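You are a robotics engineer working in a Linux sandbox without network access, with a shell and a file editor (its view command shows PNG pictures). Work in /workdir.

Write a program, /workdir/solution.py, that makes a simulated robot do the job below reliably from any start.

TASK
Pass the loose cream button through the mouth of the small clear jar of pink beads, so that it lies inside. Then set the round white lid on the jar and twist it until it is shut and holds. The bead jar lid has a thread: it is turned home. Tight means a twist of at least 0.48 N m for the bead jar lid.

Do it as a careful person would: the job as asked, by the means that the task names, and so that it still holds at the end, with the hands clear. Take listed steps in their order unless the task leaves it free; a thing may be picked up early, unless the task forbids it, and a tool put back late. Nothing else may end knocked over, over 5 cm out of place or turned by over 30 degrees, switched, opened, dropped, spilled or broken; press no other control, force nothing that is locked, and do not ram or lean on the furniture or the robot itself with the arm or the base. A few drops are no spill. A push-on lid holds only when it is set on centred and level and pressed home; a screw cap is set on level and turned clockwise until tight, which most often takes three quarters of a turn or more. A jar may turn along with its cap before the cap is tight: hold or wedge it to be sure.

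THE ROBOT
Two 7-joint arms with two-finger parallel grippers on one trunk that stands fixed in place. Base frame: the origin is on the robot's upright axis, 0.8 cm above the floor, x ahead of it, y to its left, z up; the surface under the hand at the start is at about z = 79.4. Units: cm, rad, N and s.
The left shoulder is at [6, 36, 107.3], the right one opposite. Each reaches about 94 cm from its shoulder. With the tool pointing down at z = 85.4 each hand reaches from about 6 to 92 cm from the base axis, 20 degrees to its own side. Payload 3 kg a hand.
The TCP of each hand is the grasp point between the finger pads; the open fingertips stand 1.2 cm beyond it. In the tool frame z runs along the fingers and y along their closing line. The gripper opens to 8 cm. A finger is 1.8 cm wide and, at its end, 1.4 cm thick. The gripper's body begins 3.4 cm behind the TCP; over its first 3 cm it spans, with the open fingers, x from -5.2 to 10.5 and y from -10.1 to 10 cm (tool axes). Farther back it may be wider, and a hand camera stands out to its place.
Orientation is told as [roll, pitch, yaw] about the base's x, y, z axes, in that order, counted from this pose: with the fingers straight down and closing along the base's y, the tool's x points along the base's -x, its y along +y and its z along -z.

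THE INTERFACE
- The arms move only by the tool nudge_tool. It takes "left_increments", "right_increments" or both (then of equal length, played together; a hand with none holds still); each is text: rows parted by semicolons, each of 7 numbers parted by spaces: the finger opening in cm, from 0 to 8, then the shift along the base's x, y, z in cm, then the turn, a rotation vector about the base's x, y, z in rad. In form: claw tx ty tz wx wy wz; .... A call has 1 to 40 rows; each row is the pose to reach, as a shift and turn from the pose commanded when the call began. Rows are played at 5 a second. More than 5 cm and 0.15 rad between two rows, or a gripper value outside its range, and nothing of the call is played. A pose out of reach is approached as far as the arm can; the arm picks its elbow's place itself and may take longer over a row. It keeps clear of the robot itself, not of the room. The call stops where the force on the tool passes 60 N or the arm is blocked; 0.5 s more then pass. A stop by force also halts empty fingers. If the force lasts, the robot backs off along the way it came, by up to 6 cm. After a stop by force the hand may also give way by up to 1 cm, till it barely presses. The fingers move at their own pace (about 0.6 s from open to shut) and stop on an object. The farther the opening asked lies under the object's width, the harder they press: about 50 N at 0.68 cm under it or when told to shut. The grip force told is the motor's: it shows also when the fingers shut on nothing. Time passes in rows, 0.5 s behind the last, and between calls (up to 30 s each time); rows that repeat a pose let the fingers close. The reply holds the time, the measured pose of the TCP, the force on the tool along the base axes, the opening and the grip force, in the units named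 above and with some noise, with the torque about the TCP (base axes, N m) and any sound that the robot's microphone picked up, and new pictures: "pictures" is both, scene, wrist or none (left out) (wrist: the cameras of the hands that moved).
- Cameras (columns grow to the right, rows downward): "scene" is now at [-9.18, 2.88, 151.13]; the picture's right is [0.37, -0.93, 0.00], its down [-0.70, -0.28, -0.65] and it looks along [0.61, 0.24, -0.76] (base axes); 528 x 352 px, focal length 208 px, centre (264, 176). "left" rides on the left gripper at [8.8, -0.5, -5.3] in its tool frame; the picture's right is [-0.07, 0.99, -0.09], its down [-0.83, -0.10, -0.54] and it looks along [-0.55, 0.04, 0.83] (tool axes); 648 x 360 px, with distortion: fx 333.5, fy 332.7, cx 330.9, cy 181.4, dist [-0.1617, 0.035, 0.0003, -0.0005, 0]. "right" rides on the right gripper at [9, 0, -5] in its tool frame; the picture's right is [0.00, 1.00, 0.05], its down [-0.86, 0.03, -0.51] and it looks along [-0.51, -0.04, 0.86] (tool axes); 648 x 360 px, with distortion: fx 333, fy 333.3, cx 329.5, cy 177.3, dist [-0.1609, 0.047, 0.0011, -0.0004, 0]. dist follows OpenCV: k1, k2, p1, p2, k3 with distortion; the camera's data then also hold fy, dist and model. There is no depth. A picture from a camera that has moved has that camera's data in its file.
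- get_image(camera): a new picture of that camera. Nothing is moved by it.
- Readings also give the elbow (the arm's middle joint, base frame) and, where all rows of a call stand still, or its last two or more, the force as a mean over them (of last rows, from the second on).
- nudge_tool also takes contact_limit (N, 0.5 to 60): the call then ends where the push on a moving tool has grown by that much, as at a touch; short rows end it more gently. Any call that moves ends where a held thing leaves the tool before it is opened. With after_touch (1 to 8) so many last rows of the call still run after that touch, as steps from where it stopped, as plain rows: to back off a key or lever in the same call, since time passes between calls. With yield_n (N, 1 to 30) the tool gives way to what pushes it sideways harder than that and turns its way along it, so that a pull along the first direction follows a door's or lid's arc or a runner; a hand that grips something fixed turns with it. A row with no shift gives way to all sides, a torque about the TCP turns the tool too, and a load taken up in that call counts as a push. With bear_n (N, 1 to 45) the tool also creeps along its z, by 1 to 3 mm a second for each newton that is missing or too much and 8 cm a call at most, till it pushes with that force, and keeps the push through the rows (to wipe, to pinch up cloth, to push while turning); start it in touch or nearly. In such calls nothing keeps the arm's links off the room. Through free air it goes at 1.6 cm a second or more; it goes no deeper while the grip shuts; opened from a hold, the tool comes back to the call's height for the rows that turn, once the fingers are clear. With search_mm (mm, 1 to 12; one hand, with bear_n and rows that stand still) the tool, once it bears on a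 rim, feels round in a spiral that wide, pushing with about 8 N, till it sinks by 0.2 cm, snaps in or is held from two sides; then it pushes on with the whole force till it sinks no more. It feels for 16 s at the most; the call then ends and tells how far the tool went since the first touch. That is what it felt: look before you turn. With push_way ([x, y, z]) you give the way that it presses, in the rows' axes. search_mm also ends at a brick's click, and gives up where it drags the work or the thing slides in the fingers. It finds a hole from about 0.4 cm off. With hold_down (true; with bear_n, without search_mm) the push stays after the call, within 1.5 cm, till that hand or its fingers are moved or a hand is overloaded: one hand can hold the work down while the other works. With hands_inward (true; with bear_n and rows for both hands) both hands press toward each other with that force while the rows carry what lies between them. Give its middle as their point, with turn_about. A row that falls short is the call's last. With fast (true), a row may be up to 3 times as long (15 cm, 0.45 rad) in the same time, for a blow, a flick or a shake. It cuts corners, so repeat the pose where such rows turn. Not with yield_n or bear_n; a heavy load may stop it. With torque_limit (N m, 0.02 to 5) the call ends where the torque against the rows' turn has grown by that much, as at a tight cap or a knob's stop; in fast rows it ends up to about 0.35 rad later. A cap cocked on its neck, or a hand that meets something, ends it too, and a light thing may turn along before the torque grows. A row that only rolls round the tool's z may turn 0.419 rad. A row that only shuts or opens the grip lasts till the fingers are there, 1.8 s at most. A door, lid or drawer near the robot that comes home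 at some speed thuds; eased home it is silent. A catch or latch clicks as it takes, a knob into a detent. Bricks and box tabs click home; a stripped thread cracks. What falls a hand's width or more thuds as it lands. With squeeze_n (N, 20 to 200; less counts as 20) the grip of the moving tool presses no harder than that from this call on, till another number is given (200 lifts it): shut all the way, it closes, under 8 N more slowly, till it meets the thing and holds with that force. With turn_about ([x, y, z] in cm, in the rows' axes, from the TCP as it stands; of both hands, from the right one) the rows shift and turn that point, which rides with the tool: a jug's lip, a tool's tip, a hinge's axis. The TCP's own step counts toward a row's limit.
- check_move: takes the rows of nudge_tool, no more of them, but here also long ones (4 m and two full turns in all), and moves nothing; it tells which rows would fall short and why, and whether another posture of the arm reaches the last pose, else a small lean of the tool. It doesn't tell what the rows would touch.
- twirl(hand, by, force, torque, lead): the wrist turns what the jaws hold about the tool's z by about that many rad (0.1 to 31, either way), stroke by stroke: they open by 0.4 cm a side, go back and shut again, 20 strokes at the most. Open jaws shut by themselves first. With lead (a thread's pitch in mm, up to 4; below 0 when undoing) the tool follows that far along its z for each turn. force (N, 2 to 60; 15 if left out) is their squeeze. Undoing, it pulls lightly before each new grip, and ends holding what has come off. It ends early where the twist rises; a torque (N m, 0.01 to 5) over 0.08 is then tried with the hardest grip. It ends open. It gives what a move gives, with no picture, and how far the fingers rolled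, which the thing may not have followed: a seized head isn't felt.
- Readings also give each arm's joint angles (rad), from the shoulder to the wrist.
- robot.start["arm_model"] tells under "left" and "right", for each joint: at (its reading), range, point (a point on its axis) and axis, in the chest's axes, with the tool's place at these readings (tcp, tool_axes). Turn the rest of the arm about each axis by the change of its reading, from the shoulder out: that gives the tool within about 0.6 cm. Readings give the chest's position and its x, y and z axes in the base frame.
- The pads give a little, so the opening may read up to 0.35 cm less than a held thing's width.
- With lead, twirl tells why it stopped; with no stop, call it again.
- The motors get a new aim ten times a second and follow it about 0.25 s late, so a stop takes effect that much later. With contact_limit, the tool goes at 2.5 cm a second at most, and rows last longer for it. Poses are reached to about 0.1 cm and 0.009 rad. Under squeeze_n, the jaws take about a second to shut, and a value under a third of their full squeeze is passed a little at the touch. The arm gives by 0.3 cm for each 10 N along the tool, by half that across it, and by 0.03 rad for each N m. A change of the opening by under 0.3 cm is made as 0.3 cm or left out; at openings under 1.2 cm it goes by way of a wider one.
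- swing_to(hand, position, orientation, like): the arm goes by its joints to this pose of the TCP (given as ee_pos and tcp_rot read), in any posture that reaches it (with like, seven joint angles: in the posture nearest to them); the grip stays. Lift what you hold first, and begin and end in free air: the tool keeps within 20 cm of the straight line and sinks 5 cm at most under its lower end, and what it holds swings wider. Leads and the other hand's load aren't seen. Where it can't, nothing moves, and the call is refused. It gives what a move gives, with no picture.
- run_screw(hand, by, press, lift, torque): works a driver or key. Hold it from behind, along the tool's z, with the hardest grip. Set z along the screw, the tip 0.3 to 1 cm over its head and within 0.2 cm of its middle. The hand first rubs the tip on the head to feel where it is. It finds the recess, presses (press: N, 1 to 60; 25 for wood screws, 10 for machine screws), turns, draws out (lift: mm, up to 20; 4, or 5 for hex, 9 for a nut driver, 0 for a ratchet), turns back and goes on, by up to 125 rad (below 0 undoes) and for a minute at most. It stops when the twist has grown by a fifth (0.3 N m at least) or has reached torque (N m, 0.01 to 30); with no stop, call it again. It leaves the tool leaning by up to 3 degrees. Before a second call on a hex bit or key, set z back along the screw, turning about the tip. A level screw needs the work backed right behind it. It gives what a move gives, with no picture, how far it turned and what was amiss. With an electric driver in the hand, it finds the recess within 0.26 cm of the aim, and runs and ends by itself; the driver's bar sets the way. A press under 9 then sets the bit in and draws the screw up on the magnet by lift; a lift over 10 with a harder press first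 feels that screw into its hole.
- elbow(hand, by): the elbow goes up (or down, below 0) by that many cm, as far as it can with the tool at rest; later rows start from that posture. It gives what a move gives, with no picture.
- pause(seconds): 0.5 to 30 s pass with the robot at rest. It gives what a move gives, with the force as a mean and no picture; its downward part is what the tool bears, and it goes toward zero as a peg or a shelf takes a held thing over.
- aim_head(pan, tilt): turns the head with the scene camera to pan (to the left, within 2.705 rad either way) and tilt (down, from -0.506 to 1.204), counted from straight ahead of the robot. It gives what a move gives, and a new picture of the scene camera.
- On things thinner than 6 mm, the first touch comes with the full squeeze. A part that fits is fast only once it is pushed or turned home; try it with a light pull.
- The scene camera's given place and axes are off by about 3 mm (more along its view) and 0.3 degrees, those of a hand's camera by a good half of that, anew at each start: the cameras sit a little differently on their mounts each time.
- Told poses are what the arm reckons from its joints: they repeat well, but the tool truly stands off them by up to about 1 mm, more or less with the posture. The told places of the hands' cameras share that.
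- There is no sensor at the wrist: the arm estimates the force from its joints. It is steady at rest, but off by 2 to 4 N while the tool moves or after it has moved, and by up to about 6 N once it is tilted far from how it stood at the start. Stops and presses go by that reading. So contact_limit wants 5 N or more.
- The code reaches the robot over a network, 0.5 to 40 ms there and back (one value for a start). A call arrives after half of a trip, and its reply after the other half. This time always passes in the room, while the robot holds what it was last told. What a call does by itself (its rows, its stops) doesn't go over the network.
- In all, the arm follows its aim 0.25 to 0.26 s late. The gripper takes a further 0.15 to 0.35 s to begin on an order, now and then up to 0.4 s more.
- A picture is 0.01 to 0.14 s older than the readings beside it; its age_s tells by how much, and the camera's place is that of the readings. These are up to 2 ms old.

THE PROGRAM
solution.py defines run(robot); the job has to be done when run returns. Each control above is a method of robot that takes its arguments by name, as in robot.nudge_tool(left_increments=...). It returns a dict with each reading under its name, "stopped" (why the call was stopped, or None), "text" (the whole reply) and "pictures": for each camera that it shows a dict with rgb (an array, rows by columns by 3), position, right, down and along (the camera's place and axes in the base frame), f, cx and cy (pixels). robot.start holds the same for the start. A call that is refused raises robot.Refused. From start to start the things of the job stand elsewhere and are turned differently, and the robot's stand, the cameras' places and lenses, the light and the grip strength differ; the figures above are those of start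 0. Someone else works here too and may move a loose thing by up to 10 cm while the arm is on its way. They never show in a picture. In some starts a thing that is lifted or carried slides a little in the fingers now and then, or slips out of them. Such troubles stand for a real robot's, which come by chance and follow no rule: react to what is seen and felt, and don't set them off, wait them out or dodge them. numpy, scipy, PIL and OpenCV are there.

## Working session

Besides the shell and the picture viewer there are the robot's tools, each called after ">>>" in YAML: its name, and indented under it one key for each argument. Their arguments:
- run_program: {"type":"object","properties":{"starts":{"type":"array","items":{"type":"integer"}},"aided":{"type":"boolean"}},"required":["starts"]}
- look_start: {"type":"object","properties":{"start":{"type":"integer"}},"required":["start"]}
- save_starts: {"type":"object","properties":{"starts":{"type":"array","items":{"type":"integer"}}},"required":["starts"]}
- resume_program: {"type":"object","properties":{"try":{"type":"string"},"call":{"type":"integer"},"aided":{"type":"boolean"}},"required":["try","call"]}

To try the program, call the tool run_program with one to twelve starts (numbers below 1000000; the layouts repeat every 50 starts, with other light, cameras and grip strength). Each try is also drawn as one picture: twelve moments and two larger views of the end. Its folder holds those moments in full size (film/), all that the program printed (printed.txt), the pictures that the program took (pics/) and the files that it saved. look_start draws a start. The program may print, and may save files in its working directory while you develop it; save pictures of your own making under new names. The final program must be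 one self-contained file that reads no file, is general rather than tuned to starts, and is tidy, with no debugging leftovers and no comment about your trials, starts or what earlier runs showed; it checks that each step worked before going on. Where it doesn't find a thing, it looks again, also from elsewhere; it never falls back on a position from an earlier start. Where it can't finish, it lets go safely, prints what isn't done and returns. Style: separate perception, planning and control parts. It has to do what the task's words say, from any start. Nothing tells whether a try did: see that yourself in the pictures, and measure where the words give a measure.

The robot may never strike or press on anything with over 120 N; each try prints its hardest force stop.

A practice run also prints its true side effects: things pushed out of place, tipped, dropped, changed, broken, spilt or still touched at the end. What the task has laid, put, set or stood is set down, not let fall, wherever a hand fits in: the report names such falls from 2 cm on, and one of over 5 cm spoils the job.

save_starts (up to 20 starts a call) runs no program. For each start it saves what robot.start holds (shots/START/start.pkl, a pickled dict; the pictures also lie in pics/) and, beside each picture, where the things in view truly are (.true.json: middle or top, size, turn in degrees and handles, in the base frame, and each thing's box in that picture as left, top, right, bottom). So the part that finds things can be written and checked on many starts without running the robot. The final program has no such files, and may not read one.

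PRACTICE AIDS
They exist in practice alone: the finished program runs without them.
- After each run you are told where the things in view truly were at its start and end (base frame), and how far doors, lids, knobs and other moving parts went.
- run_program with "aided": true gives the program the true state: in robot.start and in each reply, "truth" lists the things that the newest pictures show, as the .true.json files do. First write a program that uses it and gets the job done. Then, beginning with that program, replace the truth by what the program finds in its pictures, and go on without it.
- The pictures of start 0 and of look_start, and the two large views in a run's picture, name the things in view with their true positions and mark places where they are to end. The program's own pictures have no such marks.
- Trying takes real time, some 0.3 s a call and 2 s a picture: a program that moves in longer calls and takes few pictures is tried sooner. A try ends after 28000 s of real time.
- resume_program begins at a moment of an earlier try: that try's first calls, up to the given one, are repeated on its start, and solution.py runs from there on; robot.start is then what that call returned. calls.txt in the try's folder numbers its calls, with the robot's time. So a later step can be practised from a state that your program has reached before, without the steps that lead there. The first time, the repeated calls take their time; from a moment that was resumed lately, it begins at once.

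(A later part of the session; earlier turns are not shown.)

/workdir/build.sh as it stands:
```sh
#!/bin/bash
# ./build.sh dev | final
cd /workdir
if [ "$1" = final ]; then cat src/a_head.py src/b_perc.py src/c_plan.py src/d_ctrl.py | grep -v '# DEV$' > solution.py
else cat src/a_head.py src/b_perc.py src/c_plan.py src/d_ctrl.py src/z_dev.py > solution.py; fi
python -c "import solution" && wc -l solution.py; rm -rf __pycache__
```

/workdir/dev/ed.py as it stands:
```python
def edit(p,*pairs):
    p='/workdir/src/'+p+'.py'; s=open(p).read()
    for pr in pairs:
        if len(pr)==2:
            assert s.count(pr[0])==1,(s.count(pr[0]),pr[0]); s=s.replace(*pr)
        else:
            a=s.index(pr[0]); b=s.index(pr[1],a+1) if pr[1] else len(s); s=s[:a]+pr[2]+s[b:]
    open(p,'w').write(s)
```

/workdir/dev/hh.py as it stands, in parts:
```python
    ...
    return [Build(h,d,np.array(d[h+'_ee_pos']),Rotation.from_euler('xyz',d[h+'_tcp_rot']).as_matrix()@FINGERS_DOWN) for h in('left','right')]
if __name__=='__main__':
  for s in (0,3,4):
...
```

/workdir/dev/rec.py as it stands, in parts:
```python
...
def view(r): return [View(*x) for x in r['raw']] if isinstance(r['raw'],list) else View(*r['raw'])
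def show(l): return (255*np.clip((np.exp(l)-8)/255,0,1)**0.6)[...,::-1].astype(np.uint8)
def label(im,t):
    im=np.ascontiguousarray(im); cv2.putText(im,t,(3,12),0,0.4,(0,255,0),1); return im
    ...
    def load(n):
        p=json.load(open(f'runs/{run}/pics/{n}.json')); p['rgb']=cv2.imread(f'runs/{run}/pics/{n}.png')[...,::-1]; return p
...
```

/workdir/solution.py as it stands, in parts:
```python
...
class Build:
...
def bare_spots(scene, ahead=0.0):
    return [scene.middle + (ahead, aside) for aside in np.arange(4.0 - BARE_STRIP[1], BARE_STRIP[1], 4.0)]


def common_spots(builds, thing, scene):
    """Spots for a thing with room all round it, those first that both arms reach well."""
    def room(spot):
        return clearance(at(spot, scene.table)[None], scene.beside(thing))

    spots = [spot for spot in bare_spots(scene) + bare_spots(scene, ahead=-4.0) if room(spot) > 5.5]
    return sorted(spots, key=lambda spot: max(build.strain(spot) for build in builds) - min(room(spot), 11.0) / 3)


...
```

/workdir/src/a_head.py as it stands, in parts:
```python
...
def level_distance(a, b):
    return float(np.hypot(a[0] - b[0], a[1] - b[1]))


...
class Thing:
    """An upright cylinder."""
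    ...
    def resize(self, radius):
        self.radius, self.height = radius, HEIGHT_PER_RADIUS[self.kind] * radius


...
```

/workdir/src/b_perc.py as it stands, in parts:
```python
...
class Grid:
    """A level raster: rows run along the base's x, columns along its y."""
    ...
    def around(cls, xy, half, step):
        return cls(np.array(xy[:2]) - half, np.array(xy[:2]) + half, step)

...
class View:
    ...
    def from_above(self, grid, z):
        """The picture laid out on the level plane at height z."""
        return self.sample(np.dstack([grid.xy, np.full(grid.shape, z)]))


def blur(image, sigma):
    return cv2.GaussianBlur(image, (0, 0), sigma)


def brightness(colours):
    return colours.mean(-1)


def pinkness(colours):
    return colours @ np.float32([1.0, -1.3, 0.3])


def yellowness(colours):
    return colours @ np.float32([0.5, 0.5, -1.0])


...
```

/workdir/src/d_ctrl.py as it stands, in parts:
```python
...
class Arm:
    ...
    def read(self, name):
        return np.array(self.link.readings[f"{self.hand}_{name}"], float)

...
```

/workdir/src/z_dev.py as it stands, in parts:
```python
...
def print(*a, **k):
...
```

```bash
cd /workdir; cat src/b_perc.py; grep -h "button area" runs/0[45]*/dev.txt | awk '{print $3}' | sort -n | tr '\n' ' '
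```

```text
# =============================================================================
# Perception
# =============================================================================

class Grid:
    """A level raster: rows run along the base's x, columns along its y."""

    def __init__(self, low, high, step):
        self.low, self.step = np.array(low, float), step
        xs, ys = (np.arange(a, b + step / 2, step) for a, b in zip(low, high))
        self.xy = np.stack(np.meshgrid(xs, ys, indexing="ij"), -1)
        self.shape = self.xy.shape[:2]

    @classmethod
    def around(cls, xy, half, step):
        return cls(np.array(xy[:2]) - half, np.array(xy[:2]) + half, step)

    def peaks(self, score, least, apart):
        """Local maxima above `least` as (value, cell), the best first."""
        top = ndimage.maximum_filter(score, 2 * int(apart / self.step) + 1)
        cells = zip(*np.nonzero((score == top) & (score > least)))
        return sorted(((float(score[c]), c) for c in cells), reverse=True)


class View:
    """One picture of a hand's camera, with the camera's pose and lens."""

    def __init__(self, picture, tcp, tool_axes, gap):
        self.image = np.log(picture["rgb"].astype(np.float32) + 8.0)
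        self.eye = np.array(picture["position"], float)
        self.axes = np.array([picture[k] for k in ("right", "down", "along")], float)
        self.focal = np.array([picture["f"], picture.get("fy", picture["f"])])
        self.centre = np.array([picture["cx"], picture["cy"]]) - 0.5
        self.dist = picture.get("dist", np.zeros(5))
        self.free = np.ones(self.image.shape[:2], np.uint8)  # 0 where a finger is
        outline = ((-0.15, 1.4), (1.6, 1.4), (-0.15, -2.0), (3.0, -2.0), (3.0, -3.5))
        for side in (-1, 1):
            corners = [(x, side * (gap / 2 + y), z) for x in (-1.1, 1.1) for y, z in outline]
            pixels, _ = self.project(tcp + np.array(corners) @ tool_axes.T)
            cv2.fillConvexPoly(self.free, cv2.convexHull(pixels.astype(np.int32)), 0)

    def project(self, points):
        """Pixels of points, and whether the lens model holds for them."""
        local = (points - self.eye) @ self.axes.T
        depth = np.maximum(local[..., 2], 0.1)
        x, y = local[..., 0] / depth, local[..., 1] / depth
        in_front = (local[..., 2] > 0.1) & (x * x + y * y < 2.2)
        r2 = np.minimum(x * x + y * y, 2.2)
        k1, k2, p1, p2, k3 = self.dist
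        radial = 1 + r2 * (k1 + r2 * (k2 + r2 * k3))
        u = x * radial + 2 * p1 * x * y + p2 * (r2 + 2 * x * x)
        v = y * radial + 2 * p2 * x * y + p1 * (r2 + 2 * y * y)
        return np.stack([u, v], -1) * self.focal + self.centre, in_front

    def sample(self, points):
        """Log colours at a 2-D array of points, and which of them are seen."""
        pixels, in_front = self.project(points)
        pixels = np.clip(pixels, -9999, 9999).astype(np.float32)
        colours = cv2.remap(self.image, pixels, None, cv2.INTER_LINEAR,
                            borderMode=cv2.BORDER_REPLICATE)
        return colours, in_front & (cv2.remap(self.free, pixels, None, cv2.INTER_NEAREST) > 0)

    def from_above(self, grid, z):
        """The picture laid out on the level plane at height z."""
        return self.sample(np.dstack([grid.xy, np.full(grid.shape, z)]))


def blur(image, sigma):
    return cv2.GaussianBlur(image, (0, 0), sigma)


def brightness(colours):
    return colours.mean(-1)


def pinkness(colours):
    return colours @ np.float32([1.0, -1.3, 0.3])


def yellowness(colours):
    return colours @ np.float32([0.5, 0.5, -1.0])


def creaminess(colours):
    return brightness(colours) + yellowness(colours) - pinkness(colours)


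# What sets each thing off from its surroundings, and by how much at least.
LOOKS = {"button": (creaminess, 0.2), "lid": (brightness, 0.12), "jar": (pinkness, 0.06)}


def table_height(views):
    """The height of the level plane on which the pictures agree best."""
    def agreement(z, step):
        grid = Grid(*WORK_AREA, step)
        total, squares, count = (np.zeros(grid.shape) for _ in range(3))
        for view in views:
            colours, seen = view.from_above(grid, z)
            grey = brightness(colours)
            detail = np.tanh((blur(grey, 0.8) - blur(grey, 2.5)) / 0.03) * seen
            total += detail
            squares += detail ** 2
            count += seen
        return (total ** 2 - squares).sum() / max((squares * (count - 1)).sum(), 1e-6)

    rough = max(np.arange(60.0, 96.0, 1.5), key=lambda z: agreement(z, 1.0))
    heights = rough + np.arange(-1.8, 1.9, 0.3)
    scores = np.array([agreement(z, 0.4) for z in heights])
    weights = np.maximum(scores - np.sort(scores)[-5], 1e-9)
    return float(heights @ weights / weights.sum())


def mosaic(views, grid, z):
    """The mean of the pictures on a level plane, and where any of them sees."""
    total, count = np.zeros(grid.shape + (3,), np.float32), np.zeros(grid.shape, np.float32)
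    for view in views:
        colours, seen = view.from_above(grid, z)
        shared = seen & (count > 0)
        if shared.sum() > 200:  # Even out exposure and colour cast.
            colours = colours + np.median(total[shared] / count[shared, None] - colours[shared], 0)
        total += colours * seen[..., None]
        count += seen
    return total / np.maximum(count, 1)[..., None], count > 0


def speckle(views, grid, z):
    """How much the brightness varies in every direction at the scale of a bead, from 0 to 0.5."""
    total, count = np.zeros(grid.shape), np.zeros(grid.shape)
    for view in views:
        colours, seen = view.from_above(grid, z)
        seen = ndimage.binary_erosion(seen, iterations=int(0.4 / grid.step))
        dx, dy = np.gradient(blur(brightness(colours), 0.15 / grid.step), grid.step)
        weight = seen / (dx * dx + dy * dy + 0.1)  # Strong edges count no more than weak ones.
        xx, xy, yy = (blur(weight * part, 0.35 / grid.step) for part in (dx * dx, dx * dy, dy * dy))
        total += (xx + yy) / 2 - np.hypot((xx - yy) / 2, xy)
        count += blur(seen.astype(float), 0.35 / grid.step)
    return total / np.maximum(count, 0.1)


def blob_score(values, seen, grid, radius):
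    """By how much a round patch exceeds its surroundings on nearly all sides."""
    inner, outer = 0.6 * radius, 1.25 * radius + 0.35
    values = np.where(seen, values, np.nan)

    def shifted(offset):
        return ndimage.shift(values, -offset[:2] / grid.step, order=0, cval=np.nan)

    steps = [np.minimum(values, shifted(inner * way)) - shifted(outer * way) for way in spokes(16)]
    return np.sort(np.nan_to_num(steps), 0)[1:6].mean(0)


def find_blobs(views, grid, model):
    """Patches that look like `model`, the best first, as (score, xy, tint).

    The tint is the patch's colour against the whitest part of the pictures.
    """
    channel, least = LOOKS[model.kind]
    z = model.foot + 0.3 * model.height if model.kind == "jar" else model.top
    colours, seen = mosaic(views, grid, z)
    if not seen.any():
        return []
    values = blur(channel(colours), 0.1 * model.radius / grid.step + 0.5)
    if model.kind == "jar":  # The table may be as pink as the beads, and the button may lie on them.
        cover = cv2.getStructuringElement(cv2.MORPH_ELLIPSE, (2 * int(1.6 / grid.step) + 1,) * 2)
        values = cv2.morphologyEx(values + speckle(views, grid, z), cv2.MORPH_CLOSE, cover)
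    score = blob_score(values, seen, grid, model.radius)
    shades = colours[seen]
    white = np.median(shades[brightness(shades) >= np.percentile(brightness(shades), 97)], 0)
    tint = blur(colours, 0.3 * model.radius / grid.step) - white
    blobs = []
    for value, cell in grid.peaks(score, least, 3.0):
        near = np.linalg.norm(grid.xy - grid.xy[cell], axis=2) < model.radius
        blobs.append((value, grid.xy[near & (score > 0.7 * value)].mean(0), tint[cell]))
    return blobs


def find_on_edge(view, grid, disc):
    """Light bars that look like a disc standing on its edge, as (xy, the way its faces look)."""
    colours, seen = view.from_above(grid, disc.foot + disc.radius)
    values = blur(LOOKS[disc.kind][0](colours), 0.8)
    cover = np.ones((int(3 * disc.radius / grid.step) | 1,) * 2, np.uint8)
    light = seen & (cv2.morphologyEx(values, cv2.MORPH_TOPHAT, cover) > 0.5)
    bars = []
    for outline in cv2.findContours(np.uint8(light), cv2.RETR_EXTERNAL, cv2.CHAIN_APPROX_NONE)[0]:
        cells = outline[:, 0, 1], outline[:, 0, 0]
        xy, sides, angle = cv2.minAreaRect(np.float32(grid.xy[cells]))
        width, length = sorted(sides)
        if 0.75 < length / (2 * disc.radius) < 1.2 and 0.5 * disc.height < width < 0.7 * length:
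            around = np.abs(np.linalg.norm(grid.xy - xy, axis=2) - 1.3 * disc.radius - 0.5) < 0.3
            if np.mean(seen[around] & (values[around] < values[cells].mean() - 0.1)) > 0.95:
                bars.append((np.array(xy), np.radians(angle + 90 * (sides[0] > sides[1]))))
    return bars


def likeness(views, thing, tint):
    """How well a patch of this tint passes for the thing, apart from its contrast."""
    if thing.kind == "jar":  # Pink, neither red nor purple.
        return np.exp(-((pinkness(tint) - 0.22) / 0.2) ** 2 - ((yellowness(tint) - 0.08) / 0.16) ** 2)
    if thing.kind == "button" and (yellowness(tint) < 0.05 or pinkness(tint) > 0.08):
        return 0.0
    nearest = sorted(views, key=lambda view: level_distance(view.eye, thing.xy))[:4]
    return min(sum(fit_disc(view, thing) is not None for view in nearest), 2)


def candidates(views, model):
    """All that passes for `model` in the work area, as (rating, thing)."""
    for score, xy, tint in find_blobs(views, Grid(*WORK_AREA, 0.2), model)[:8]:
        thing = replace(model, xy=xy)
        yield score * likeness(views, thing, tint), thing
    if model.kind != "jar":
        places = np.array([xy for view in views for xy, _ in find_on_edge(view, Grid(*WORK_AREA, 0.1), model)])
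        for xy in places:
            agreeing = places[np.linalg.norm(places - xy, axis=1) < 0.8]
            yield 0.5 * (len(agreeing) - 1), replace(model, xy=agreeing.mean(0), on_edge=True)


def find_anywhere(views, models, away_from, misses):
    """The thing at its likeliest place in the work area, or None.

    Places where it has been sought in vain count less.
    """
    best, found = 0.01, None
    for rating, thing in chain(*(candidates(views, model) for model in models)):
        rating *= 0.4 ** sum(level_distance(thing.xy, miss.xy) < 2.0 for miss in misses)
        if rating > 0.01: print("   candidate", thing.kind, thing.xy, round(rating, 2), thing.on_edge)  # DEV
        if rating > best and all(level_distance(thing.xy, other.xy) > other.radius + 0.5 for other in away_from):
            best, found = rating, thing
    return found


def find_near(view, thing, within):
    """Where the thing shows within so many cm of its known place, or None."""
    grid = Grid.around(thing.xy, within + 2 * thing.radius + 1, 0.1)
    places = [xy for _, xy, _ in find_blobs([view], grid, thing) if level_distance(xy, thing.xy) < within]
    if thing.kind == "jar":
        return places[0] if places else None
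    for xy in (*places, thing.xy):  # In the hand's shadow a disc may show by its edge only.
        disc = fit_disc(view, replace(thing, xy=xy))
        if disc:
            return disc[0]
    return None


def fit_disc(view, thing):
    """Centre and radius of a light disc's top face; None if no disc is there."""
    xy, radius = thing.xy, thing.radius
    channel = LOOKS[thing.kind][0]
    pixel = np.linalg.norm(at(xy, thing.top) - view.eye) / view.focal[0]
    for spread in (0.4, 0.2):
        ways = spokes(72)
        # Only the edge that faces away from the camera stands against the background.
        ways = ways[ways[:, :2] @ (view.eye[:2] - xy) < 1.3 * radius]
        radii = radius * np.linspace(1 - spread, 1 + spread, 81)
        colours, seen = view.sample(at(xy, thing.top) + ways[:, None] * radii[:, None])
        sigma = max(3.0, 0.7 * pixel / (radii[1] - radii[0]))
        fall = -ndimage.gaussian_filter1d(np.exp(channel(colours)), sigma, axis=1, order=1, mode="nearest")
        edge = (xy + ways[:, :2] * radii[fall.argmax(1), None])[seen.all(1)]
        if len(edge) < 24:
            return None
        fit = optimize.least_squares(lambda c: np.linalg.norm(edge - c[:2], axis=1) - c[2],
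                                     [*xy, radius], loss="cauchy", f_scale=0.04)
        xy, radius = fit.x[:2], float(fit.x[2])
        if abs(radius / thing.radius - 1) > 0.22:
            return None
    return (xy, radius) if np.mean(np.abs(fit.fun) < 0.03 + 0.015 * radius) > 0.75 else None


def fit_mouth(view, jar):
    """Centre of the concentric rings that the jar's rim shows from above, or None."""
    rings = spokes(90)[:, None] * np.arange(0.68 * jar.radius, 1.04 * jar.radius, 0.02)[:, None]

    def roundness(xy):
        colours, seen = view.sample(rings + at(xy, jar.top))
        fine, broad = (ndimage.gaussian_filter1d(brightness(colours), sigma, axis=1, order=1, mode="nearest")
                       for sigma in (1.3, 6.0))
        profile = (np.tanh((fine - broad) / 0.015) * seen).mean(0)
        return float(np.sqrt((profile ** 2).mean()))

    xy = jar.xy
    for half, step in ((0.8, 0.04), (0.05, 0.01)):
        xy = max(Grid.around(xy, half, step).xy.reshape(-1, 2), key=roundness)
    print("   mouth", round(roundness(xy), 2), np.round(xy - jar.xy, 2))  # DEV
    return xy if roundness(xy) > 0.17 else None


def fit_outline(view, thing):
    """Exact centre and radius of a thing that is seen from right above, or None."""
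    if thing.kind != "jar":
        return fit_disc(view, thing)
    xy = fit_mouth(view, thing)
    return None if xy is None else (xy, thing.radius)


def shows_in_place(view, thing, tolerance):
    """Whether a thing is still at its known place."""
    xy = find_near(view, thing, tolerance + 1.0)
    print("   in place", thing.kind, None if xy is None else xy - thing.xy)  # DEV
    return xy is not None and level_distance(xy, thing.xy) < tolerance


def shows_hollow(view, lid):
    """Whether a lid that is seen from right above lies on its back, with a shade inside its edge."""
    radii = lid.radius * np.linspace(0.6, 1.06, 24)
    colours, _ = view.sample(at(lid.xy, lid.top) + spokes(36)[:, None] * radii[:, None])
    grey = ndimage.gaussian_filter1d(brightness(colours), 1.0, axis=1)
    rise = (grey - np.minimum.accumulate(grey, axis=1)).max(1)
    print("   hollow", round(float(np.median(rise)), 2))  # DEV
    return np.median(rise) > 0.25


def has_shifted(before, after, thing, shift):
    """Whether a thing has gone by `shift`, either way, between two pictures."""
    ways, levels = spokes(90), (0.0, 1.0)
    if thing.kind == "jar":  # The lid hides all but the near beads.
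        ways, levels = ways[ways[:, :2] @ (before.eye[:2] - thing.xy) > 0], (0.1, 0.3)
    rings = ways[:, None] * thing.radius * np.linspace(0.7, 1.0, 10)[:, None]
    points = np.vstack([rings + at(thing.xy, thing.foot + level * thing.height) for level in levels])
    old, seen_before = before.sample(points)

    def mismatch(offset):
        new, seen = after.sample(points + offset)
        change = brightness(new - old)[seen & seen_before]
        return np.abs(change - np.median(change)).mean() if change.size else np.inf

    print("   shift", thing.kind, ["%.3f" % mismatch(k * shift) for k in (-1, 0, 1)], shift)  # DEV
    return min(mismatch(shift), mismatch(-shift)) < mismatch(0.0)


def shows_button_inside(view, jar, button):
    """Whether a cream patch of the button's size lies on the beads."""
    grid = Grid.around(jar.xy, jar.radius, 0.05)
    colours, seen = view.from_above(grid, jar.foot + 0.5 * jar.height)
    inside = seen & (np.linalg.norm(grid.xy - jar.xy, axis=2) < 0.9 * jar.radius)
    if not inside.any():
        return False
    colours = blur(colours, 2.0)
    cream = (yellowness(colours) - 2 * pinkness(colours))
    lit = inside & (brightness(colours) > np.percentile(brightness(colours)[inside], 35))
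    patch = lit & (cream > np.percentile(cream[lit], 30) + 0.25)
    labels, _ = ndimage.label(ndimage.binary_opening(patch, iterations=2))
    area = max(np.bincount(labels.ravel())[1:], default=0) * grid.step ** 2
    print("   button area", round(area / (np.pi * button.radius ** 2), 2))  # DEV
    return area > 0.25 * np.pi * button.radius ** 2


def find_glasses(views, table):
    """Upright glasses, found by the thin dark circle of their rims."""
    grid = Grid(*WORK_AREA, 0.2)
    kernel = Grid.around((0, 0), 5.6, grid.step).xy
    reach = np.linalg.norm(kernel, axis=2) + 1e-6
    nx, ny = kernel[..., 0] / reach, kernel[..., 1] / reach
    best, size = np.zeros(grid.shape), np.zeros(grid.shape + (2,))
    for height in np.arange(8.0, 12.1, 0.4):
        lines = dark_lines(views, grid, table + height)
        for radius in np.arange(3.3, 5.0, 0.15):
            ring = np.exp(-0.5 * ((reach - radius) / 0.1) ** 2)
            ring /= ring.sum()
            score = sum(cv2.filter2D(part, -1, ring * weight, borderType=cv2.BORDER_CONSTANT)
                        for part, weight in zip(lines, (nx * nx, 2 * nx * ny, ny * ny)))
            size[score > best] = radius, height
            best = np.maximum(best, score)
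    return [Thing("glass", grid.xy[cell], size[cell][0] + 0.4, table, size[cell][1] + 0.6)
            for _, cell in grid.peaks(best, 0.45, 6.0)]


def dark_lines(views, grid, z):
    """Second derivatives of brightness on a level plane, summed over the views."""
    lines, count = np.zeros((3,) + grid.shape, np.float32), np.zeros(grid.shape, np.float32)
    for view in views:
        colours, seen = view.from_above(grid, z)
        seen &= np.linalg.norm(grid.xy - view.eye[:2], axis=2) < 1.2 * (view.eye[2] - z)
        if seen.any():
            grey = blur(brightness(colours), 1.0)
            xx, xy, yy = (cv2.Sobel(grey, -1, k, 2 - k) for k in range(3))
            strength = np.sqrt(xx ** 2 + 2 * xy ** 2 + yy ** 2)
            lines += np.array([xx, xy, yy]) * seen / (strength + 2 * np.median(strength[seen]) + 1e-6)
            count += seen
    return lines / np.sqrt(np.maximum(count, 2))
0.0 0.0 0.0 0.0 0.0 0.0 0.0 0.0 0.0 0.0 0.0 0.0 0.31 0.38 0.76 0.78 0.8 0.84 0.89 0.9 0.9 0.91 0.91 0.91 0.92 0.92 0.93 0.93 0.94 0.96 0.96 0.97 0.97 0.97 0.99 0.99 1.0 1.0 1.0 1.01 1.01 1.01 1.02 1.02 1.04 1.06 1.07 
```

```bash
cd /workdir && cat dev/rec.py; grep "button area" runs/*/dev.txt | awk '$4>0 && $4<0.75'; cat > dev/t18.py <<'E'
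exec(open('dev/rec.py').read())
import glob,pickle
out=[]
for f in sorted(glob.glob('runs/*/rec.pkl')):
    if int(f.split('/')[1][:3])<11: continue
    try: R=pickle.load(open(f,'rb'))
    except Exception as e: continue
    for i,r in enumerate(R):
        if r.get('f')=='shows_button_inside':
            out.append((f.split('/')[1],i,r))
pickle.dump(out,open('/tmp/inside.pkl','wb')); print(len(out))
E
python dev/t18.py
```

```text
import glob,pickle,sys,time
exec(open('src/a_head.py').read()); exec('\n'.join(l for l in open('src/b_perc.py').read().split('\n') if not l.endswith('# DEV')))
sys.path.insert(0,'dev'); from mont import mont
np.set_printoptions(precision=2,suppress=True,linewidth=200,legacy='1.25')
NM={'lid':'bead jar lid','button':'button','jar':'bead jar'}
def recs(pat):
    for f in sorted(glob.glob(f'runs/{pat}/rec.pkl')):
        n=f.split('/')[1]
        if n<'011': continue
        for i,r in enumerate(pickle.load(open(f,'rb'))):
            r['args']=[Thing(**a) if isinstance(a,dict) else a for a in r['args']]
            r['name']=n.replace('_start','s')+':%d'%i; r['thing']=r['args'][0]
            yield r
def view(r): return [View(*x) for x in r['raw']] if isinstance(r['raw'],list) else View(*r['raw'])
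def show(l): return (255*np.clip((np.exp(l)-8)/255,0,1)**0.6)[...,::-1].astype(np.uint8)
def label(im,t):
    im=np.ascontiguousarray(im); cv2.putText(im,t,(3,12),0,0.4,(0,255,0),1); return im
import json
def picview(run,name,gap=4.0):
    """View from a saved picture of any run (tool pose from the camera's mount at the start)."""
    def load(n):
        p=json.load(open(f'runs/{run}/pics/{n}.json')); p['rgb']=cv2.imread(f'runs/{run}/pics/{n}.png')[...,::-1]; return p
    p,p0=load(name),load('000_'+name.split('_')[1])
    A=lambda q:np.array([q[k] for k in('right','down','along')]).T
    axes=A(p)@A(p0).T@FINGERS_DOWN
    tcp=np.array(p['position'])-axes@np.array([8.9,0,-5.2])
    return View(p,tcp,axes,gap)
def picnames(run): return sorted(f.split('/')[-1][:-4] for f in glob.glob(f'runs/{run}/pics/*.png') if '/000_' not in f)
runs/026_start12/dev.txt:   button area 0.15
runs/039_start209/dev.txt:   button area 0.03
runs/039_start209/dev.txt:   button area 0.01
runs/039_start209/dev.txt:   button area 0.01
runs/039_start209/dev.txt:   button area 0.02
runs/057_start147/dev.txt:   button area 0.38
runs/058_start247/dev.txt:   button area 0.31
141
```

```bash
cd /workdir && cat > dev/t19.py <<'E'
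exec(open('dev/rec.py').read())
D=pickle.load(open('/tmp/inside.pkl','rb'))
def T(a): return Thing(**{k:v for k,v in a.items() if k in ('kind','xy','radius','foot','height')})
def old(view,jar,button):
    grid = Grid.around(jar.xy, jar.radius, 0.05)
    colours, seen = view.from_above(grid, jar.foot + 0.5 * jar.height)
    inside = seen & (np.linalg.norm(grid.xy - jar.xy, axis=2) < 0.9 * jar.radius)
    raw=colours
    colours = blur(colours, 2.0)
    cream = (yellowness(colours) - 2 * pinkness(colours))
    lit = inside & (brightness(colours) > np.percentile(brightness(colours)[inside], 35))
    c=cream-np.percentile(cream[lit], 30)
    patch = lit & (c > 0.25)
    labels, _ = ndimage.label(ndimage.binary_opening(patch, iterations=2))
    area = max(np.bincount(labels.ravel())[1:], default=0) * grid.step ** 2
    return area / (np.pi * button.radius ** 2), raw, c, lit
S=[]
for n,i,r in D:
    jar,b=map(T,r['args'][:2]); v=view(r); t=r['truth']
    tr=None
    if 'button' in t and 'bead jar' in t: tr=level_distance(t['button']['centre'],t['bead jar']['centre'])<2.2
    S.append((n+':%d'%i,tr,v,jar,b))
if __name__=='__main__' and len(sys.argv)>1:
    res=sorted([(old(*s[2:]),s) for s in S],key=lambda x:x[0][0])
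    print([(round(a[0],2),s[1]) for a,s in res][:60])
    pick=[x for x in res if x[0][0]>0.005][:18]+[x for x in res if x[0][0]<=0.005][:6]
    tiles=[np.vstack([label(cv2.resize(show(a[1]),(160,160)),s[0].replace('_start','s')+' %.2f %s'%(a[0],str(s[1])[0])),cv2.resize(cv2.applyColorMap(np.uint8(np.clip(a[2]*400+50,0,255)),cv2.COLORMAP_JET)*a[3][...,None],(160,160))]) for a,s in pick]
    cv2.imwrite('view/inside.png',np.vstack([np.hstack(tiles[i:i+8]) for i in range(0,24,8)]))
E
python dev/t19.py 1
```

```text
[(0.0, False), (0.0, False), (0.0, False), (0.0, False), (0.0, False), (0.0, False), (0.0, False), (0.0, False), (0.0, False), (0.0, False), (0.0, False), (0.0, False), (0.0, False), (0.0, False), (0.0, False), (0.0, False), (0.0, False), (0.0, False), (0.0, False), (0.0, False), (0.0, False), (0.0, False), (0.0, False), (0.0, False), (0.0, False), (0.0, False), (0.0, False), (0.0, False), (0.0, False), (0.0, False), (0.0, False), (0.0, False), (0.0, False), (0.0, False), (0.0, False), (0.0, False), (0.01, False), (0.01, False), (0.02, False), (0.03, False), (0.15, False), (0.31, True), (0.38, True), (0.76, True), (0.8, True), (0.84, True), (0.86, True), (0.88, True), (0.88, True), (0.89, True), (0.89, True), (0.89, True), (0.89, True), (0.89, True), (0.9, True), (0.9, True), (0.91, True), (0.91, True), (0.91, True), (0.91, True)]
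```

View /workdir/view/inside.png

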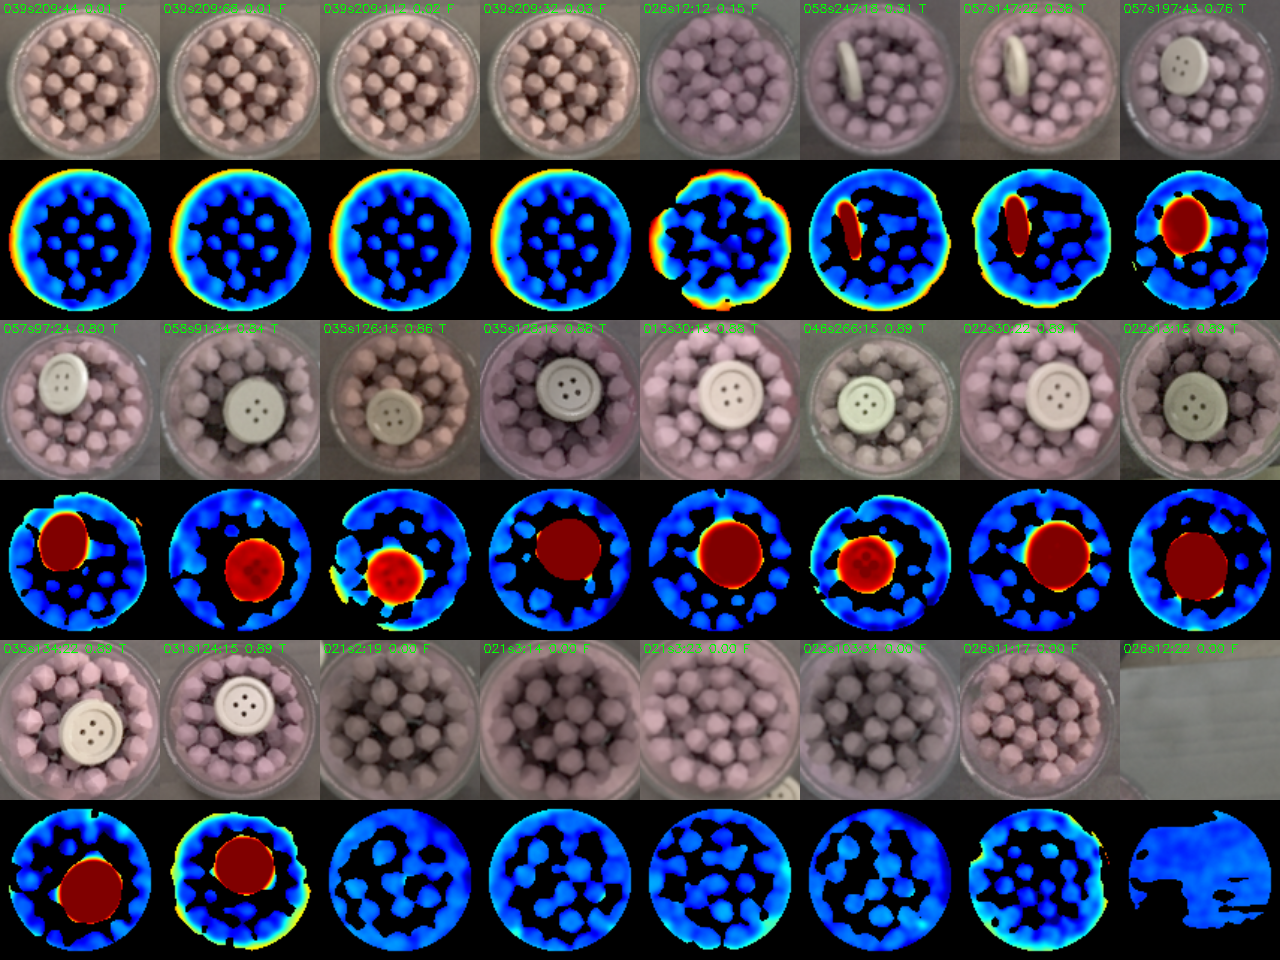

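```bash
cd /workdir && cat > dev/t20.py <<'E'
src=open('dev/t19.py').read().replace("def old(view,jar,button):","def old(view,jar,button,R=0.9,th=0.25):").replace("< 0.9 * jar.radius","< R * jar.radius").replace("(c > 0.25)","(c > th)")
exec(src)
for R in (0.85,0.8,0.75,0.7):
  for th in (0.2,0.25):
    a=[(old(*s[2:],R,th)[0],s[1]) for s in S]
    print(R,th,'false',np.round(sorted(x for x,t in a if t is False)[-4:],2),'true',np.round(sorted(x for x,t in a if t)[:6],2),'unk',np.round(sorted(x for x,t in a if t is None),2))
E
python dev/t20.py
```

```text
0.85 0.2 false [0.   0.01 0.01 0.05] true [0.33 0.39 0.78 0.82 0.87 0.89] unk []
0.85 0.25 false [0.   0.   0.   0.02] true [0.32 0.37 0.75 0.8  0.86 0.86] unk []
0.8 0.2 false [0. 0. 0. 0.] true [0.34 0.4  0.78 0.82 0.87 0.89] unk []
0.8 0.25 false [0. 0. 0. 0.] true [0.33 0.38 0.75 0.81 0.85 0.86] unk []
0.75 0.2 false [0. 0. 0. 0.] true [0.37 0.42 0.79 0.81 0.83 0.9 ] unk []
0.75 0.25 false [0. 0. 0. 0.] true [0.35 0.4  0.76 0.79 0.82 0.86] unk []
0.7 0.2 false [0. 0. 0. 0.] true [0.38 0.44 0.73 0.8  0.85 0.89] unk []
0.7 0.25 false [0. 0. 0. 0.] true [0.36 0.42 0.72 0.76 0.83 0.86] unk []
```

```bash
cd /workdir && python - <<'E'
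exec(open('/workdir/dev/ed.py').read())
edit('b_perc',("< 0.9 * jar.radius)","< 0.8 * jar.radius)"),("return area > 0.25 * np.pi","return area > 0.1 * np.pi"),
('"""Whether a cream patch of the button\'s size lies on the beads."""','"""Whether a cream patch shows among the beads; the button may have lodged there on its edge."""'))
edit('c_plan',("""    spots = [spot for spot in bare_spots(scene) + bare_spots(scene, ahead=-4.0) if room(spot) > 5.5]
""","""    spots = [spot for spot in bare_spots(scene) + bare_spots(scene, ahead=-4.0)
             if room(spot) > 5.5 and level_distance(spot, thing.xy) > 3.0]
"""),('"""Spots for a thing with room all round it,','"""Other spots for a thing with room all round it,'))
E
./build.sh final; awk 'length>120' solution.py; grep -n -i "dev\b\|dev_\|truth\|print(\|open(" solution.py; python -m pyflakes solution.py 2>&1 | head; python - <<'E'
import ast,re,collections
s=open('/workdir/solution.py').read(); t=ast.parse(s)
c=collections.Counter(re.findall(r'\w+',s))
names=[n.name for n in ast.walk(t) if isinstance(n,(ast.FunctionDef,ast.ClassDef))]+[n.id for n in ast.walk(t) if isinstance(n,ast.Name) and isinstance(n.ctx,ast.Store)]+[a.asname or a.name for n in ast.walk(t) if isinstance(n,(ast.Import,ast.ImportFrom)) for a in n.names]+[n.attr for n in ast.walk(t) if isinstance(n,ast.Attribute) and isinstance(n.ctx,ast.Store)]
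print('unused:',{n for n in names if c[n]<2})
E
ls runs | sed 's/.*start//' | sort -n | uniq | tail -3; ls shots | sort -n | tail -2; cp solution.py solution_final_059.bak; rm -rf src_bak_057; cp -r src src_bak_059
```

```text
1534 solution.py
982:    def ease_open(self):
991:        self.ease_open()
996:            self.ease_open()
1038:        print("Not done: " + ", ".join(name for name, _ in steps) if steps else "The job is done.")
1050:                print(f"Setback in {name}: {setback}")
1480:            twister.ease_open()
1488:        print(f"The lid is tightened with {max(twists):.2f} N m.")
python3.13: No module named pyflakes
unused: set()
282
284
285
119
120
```

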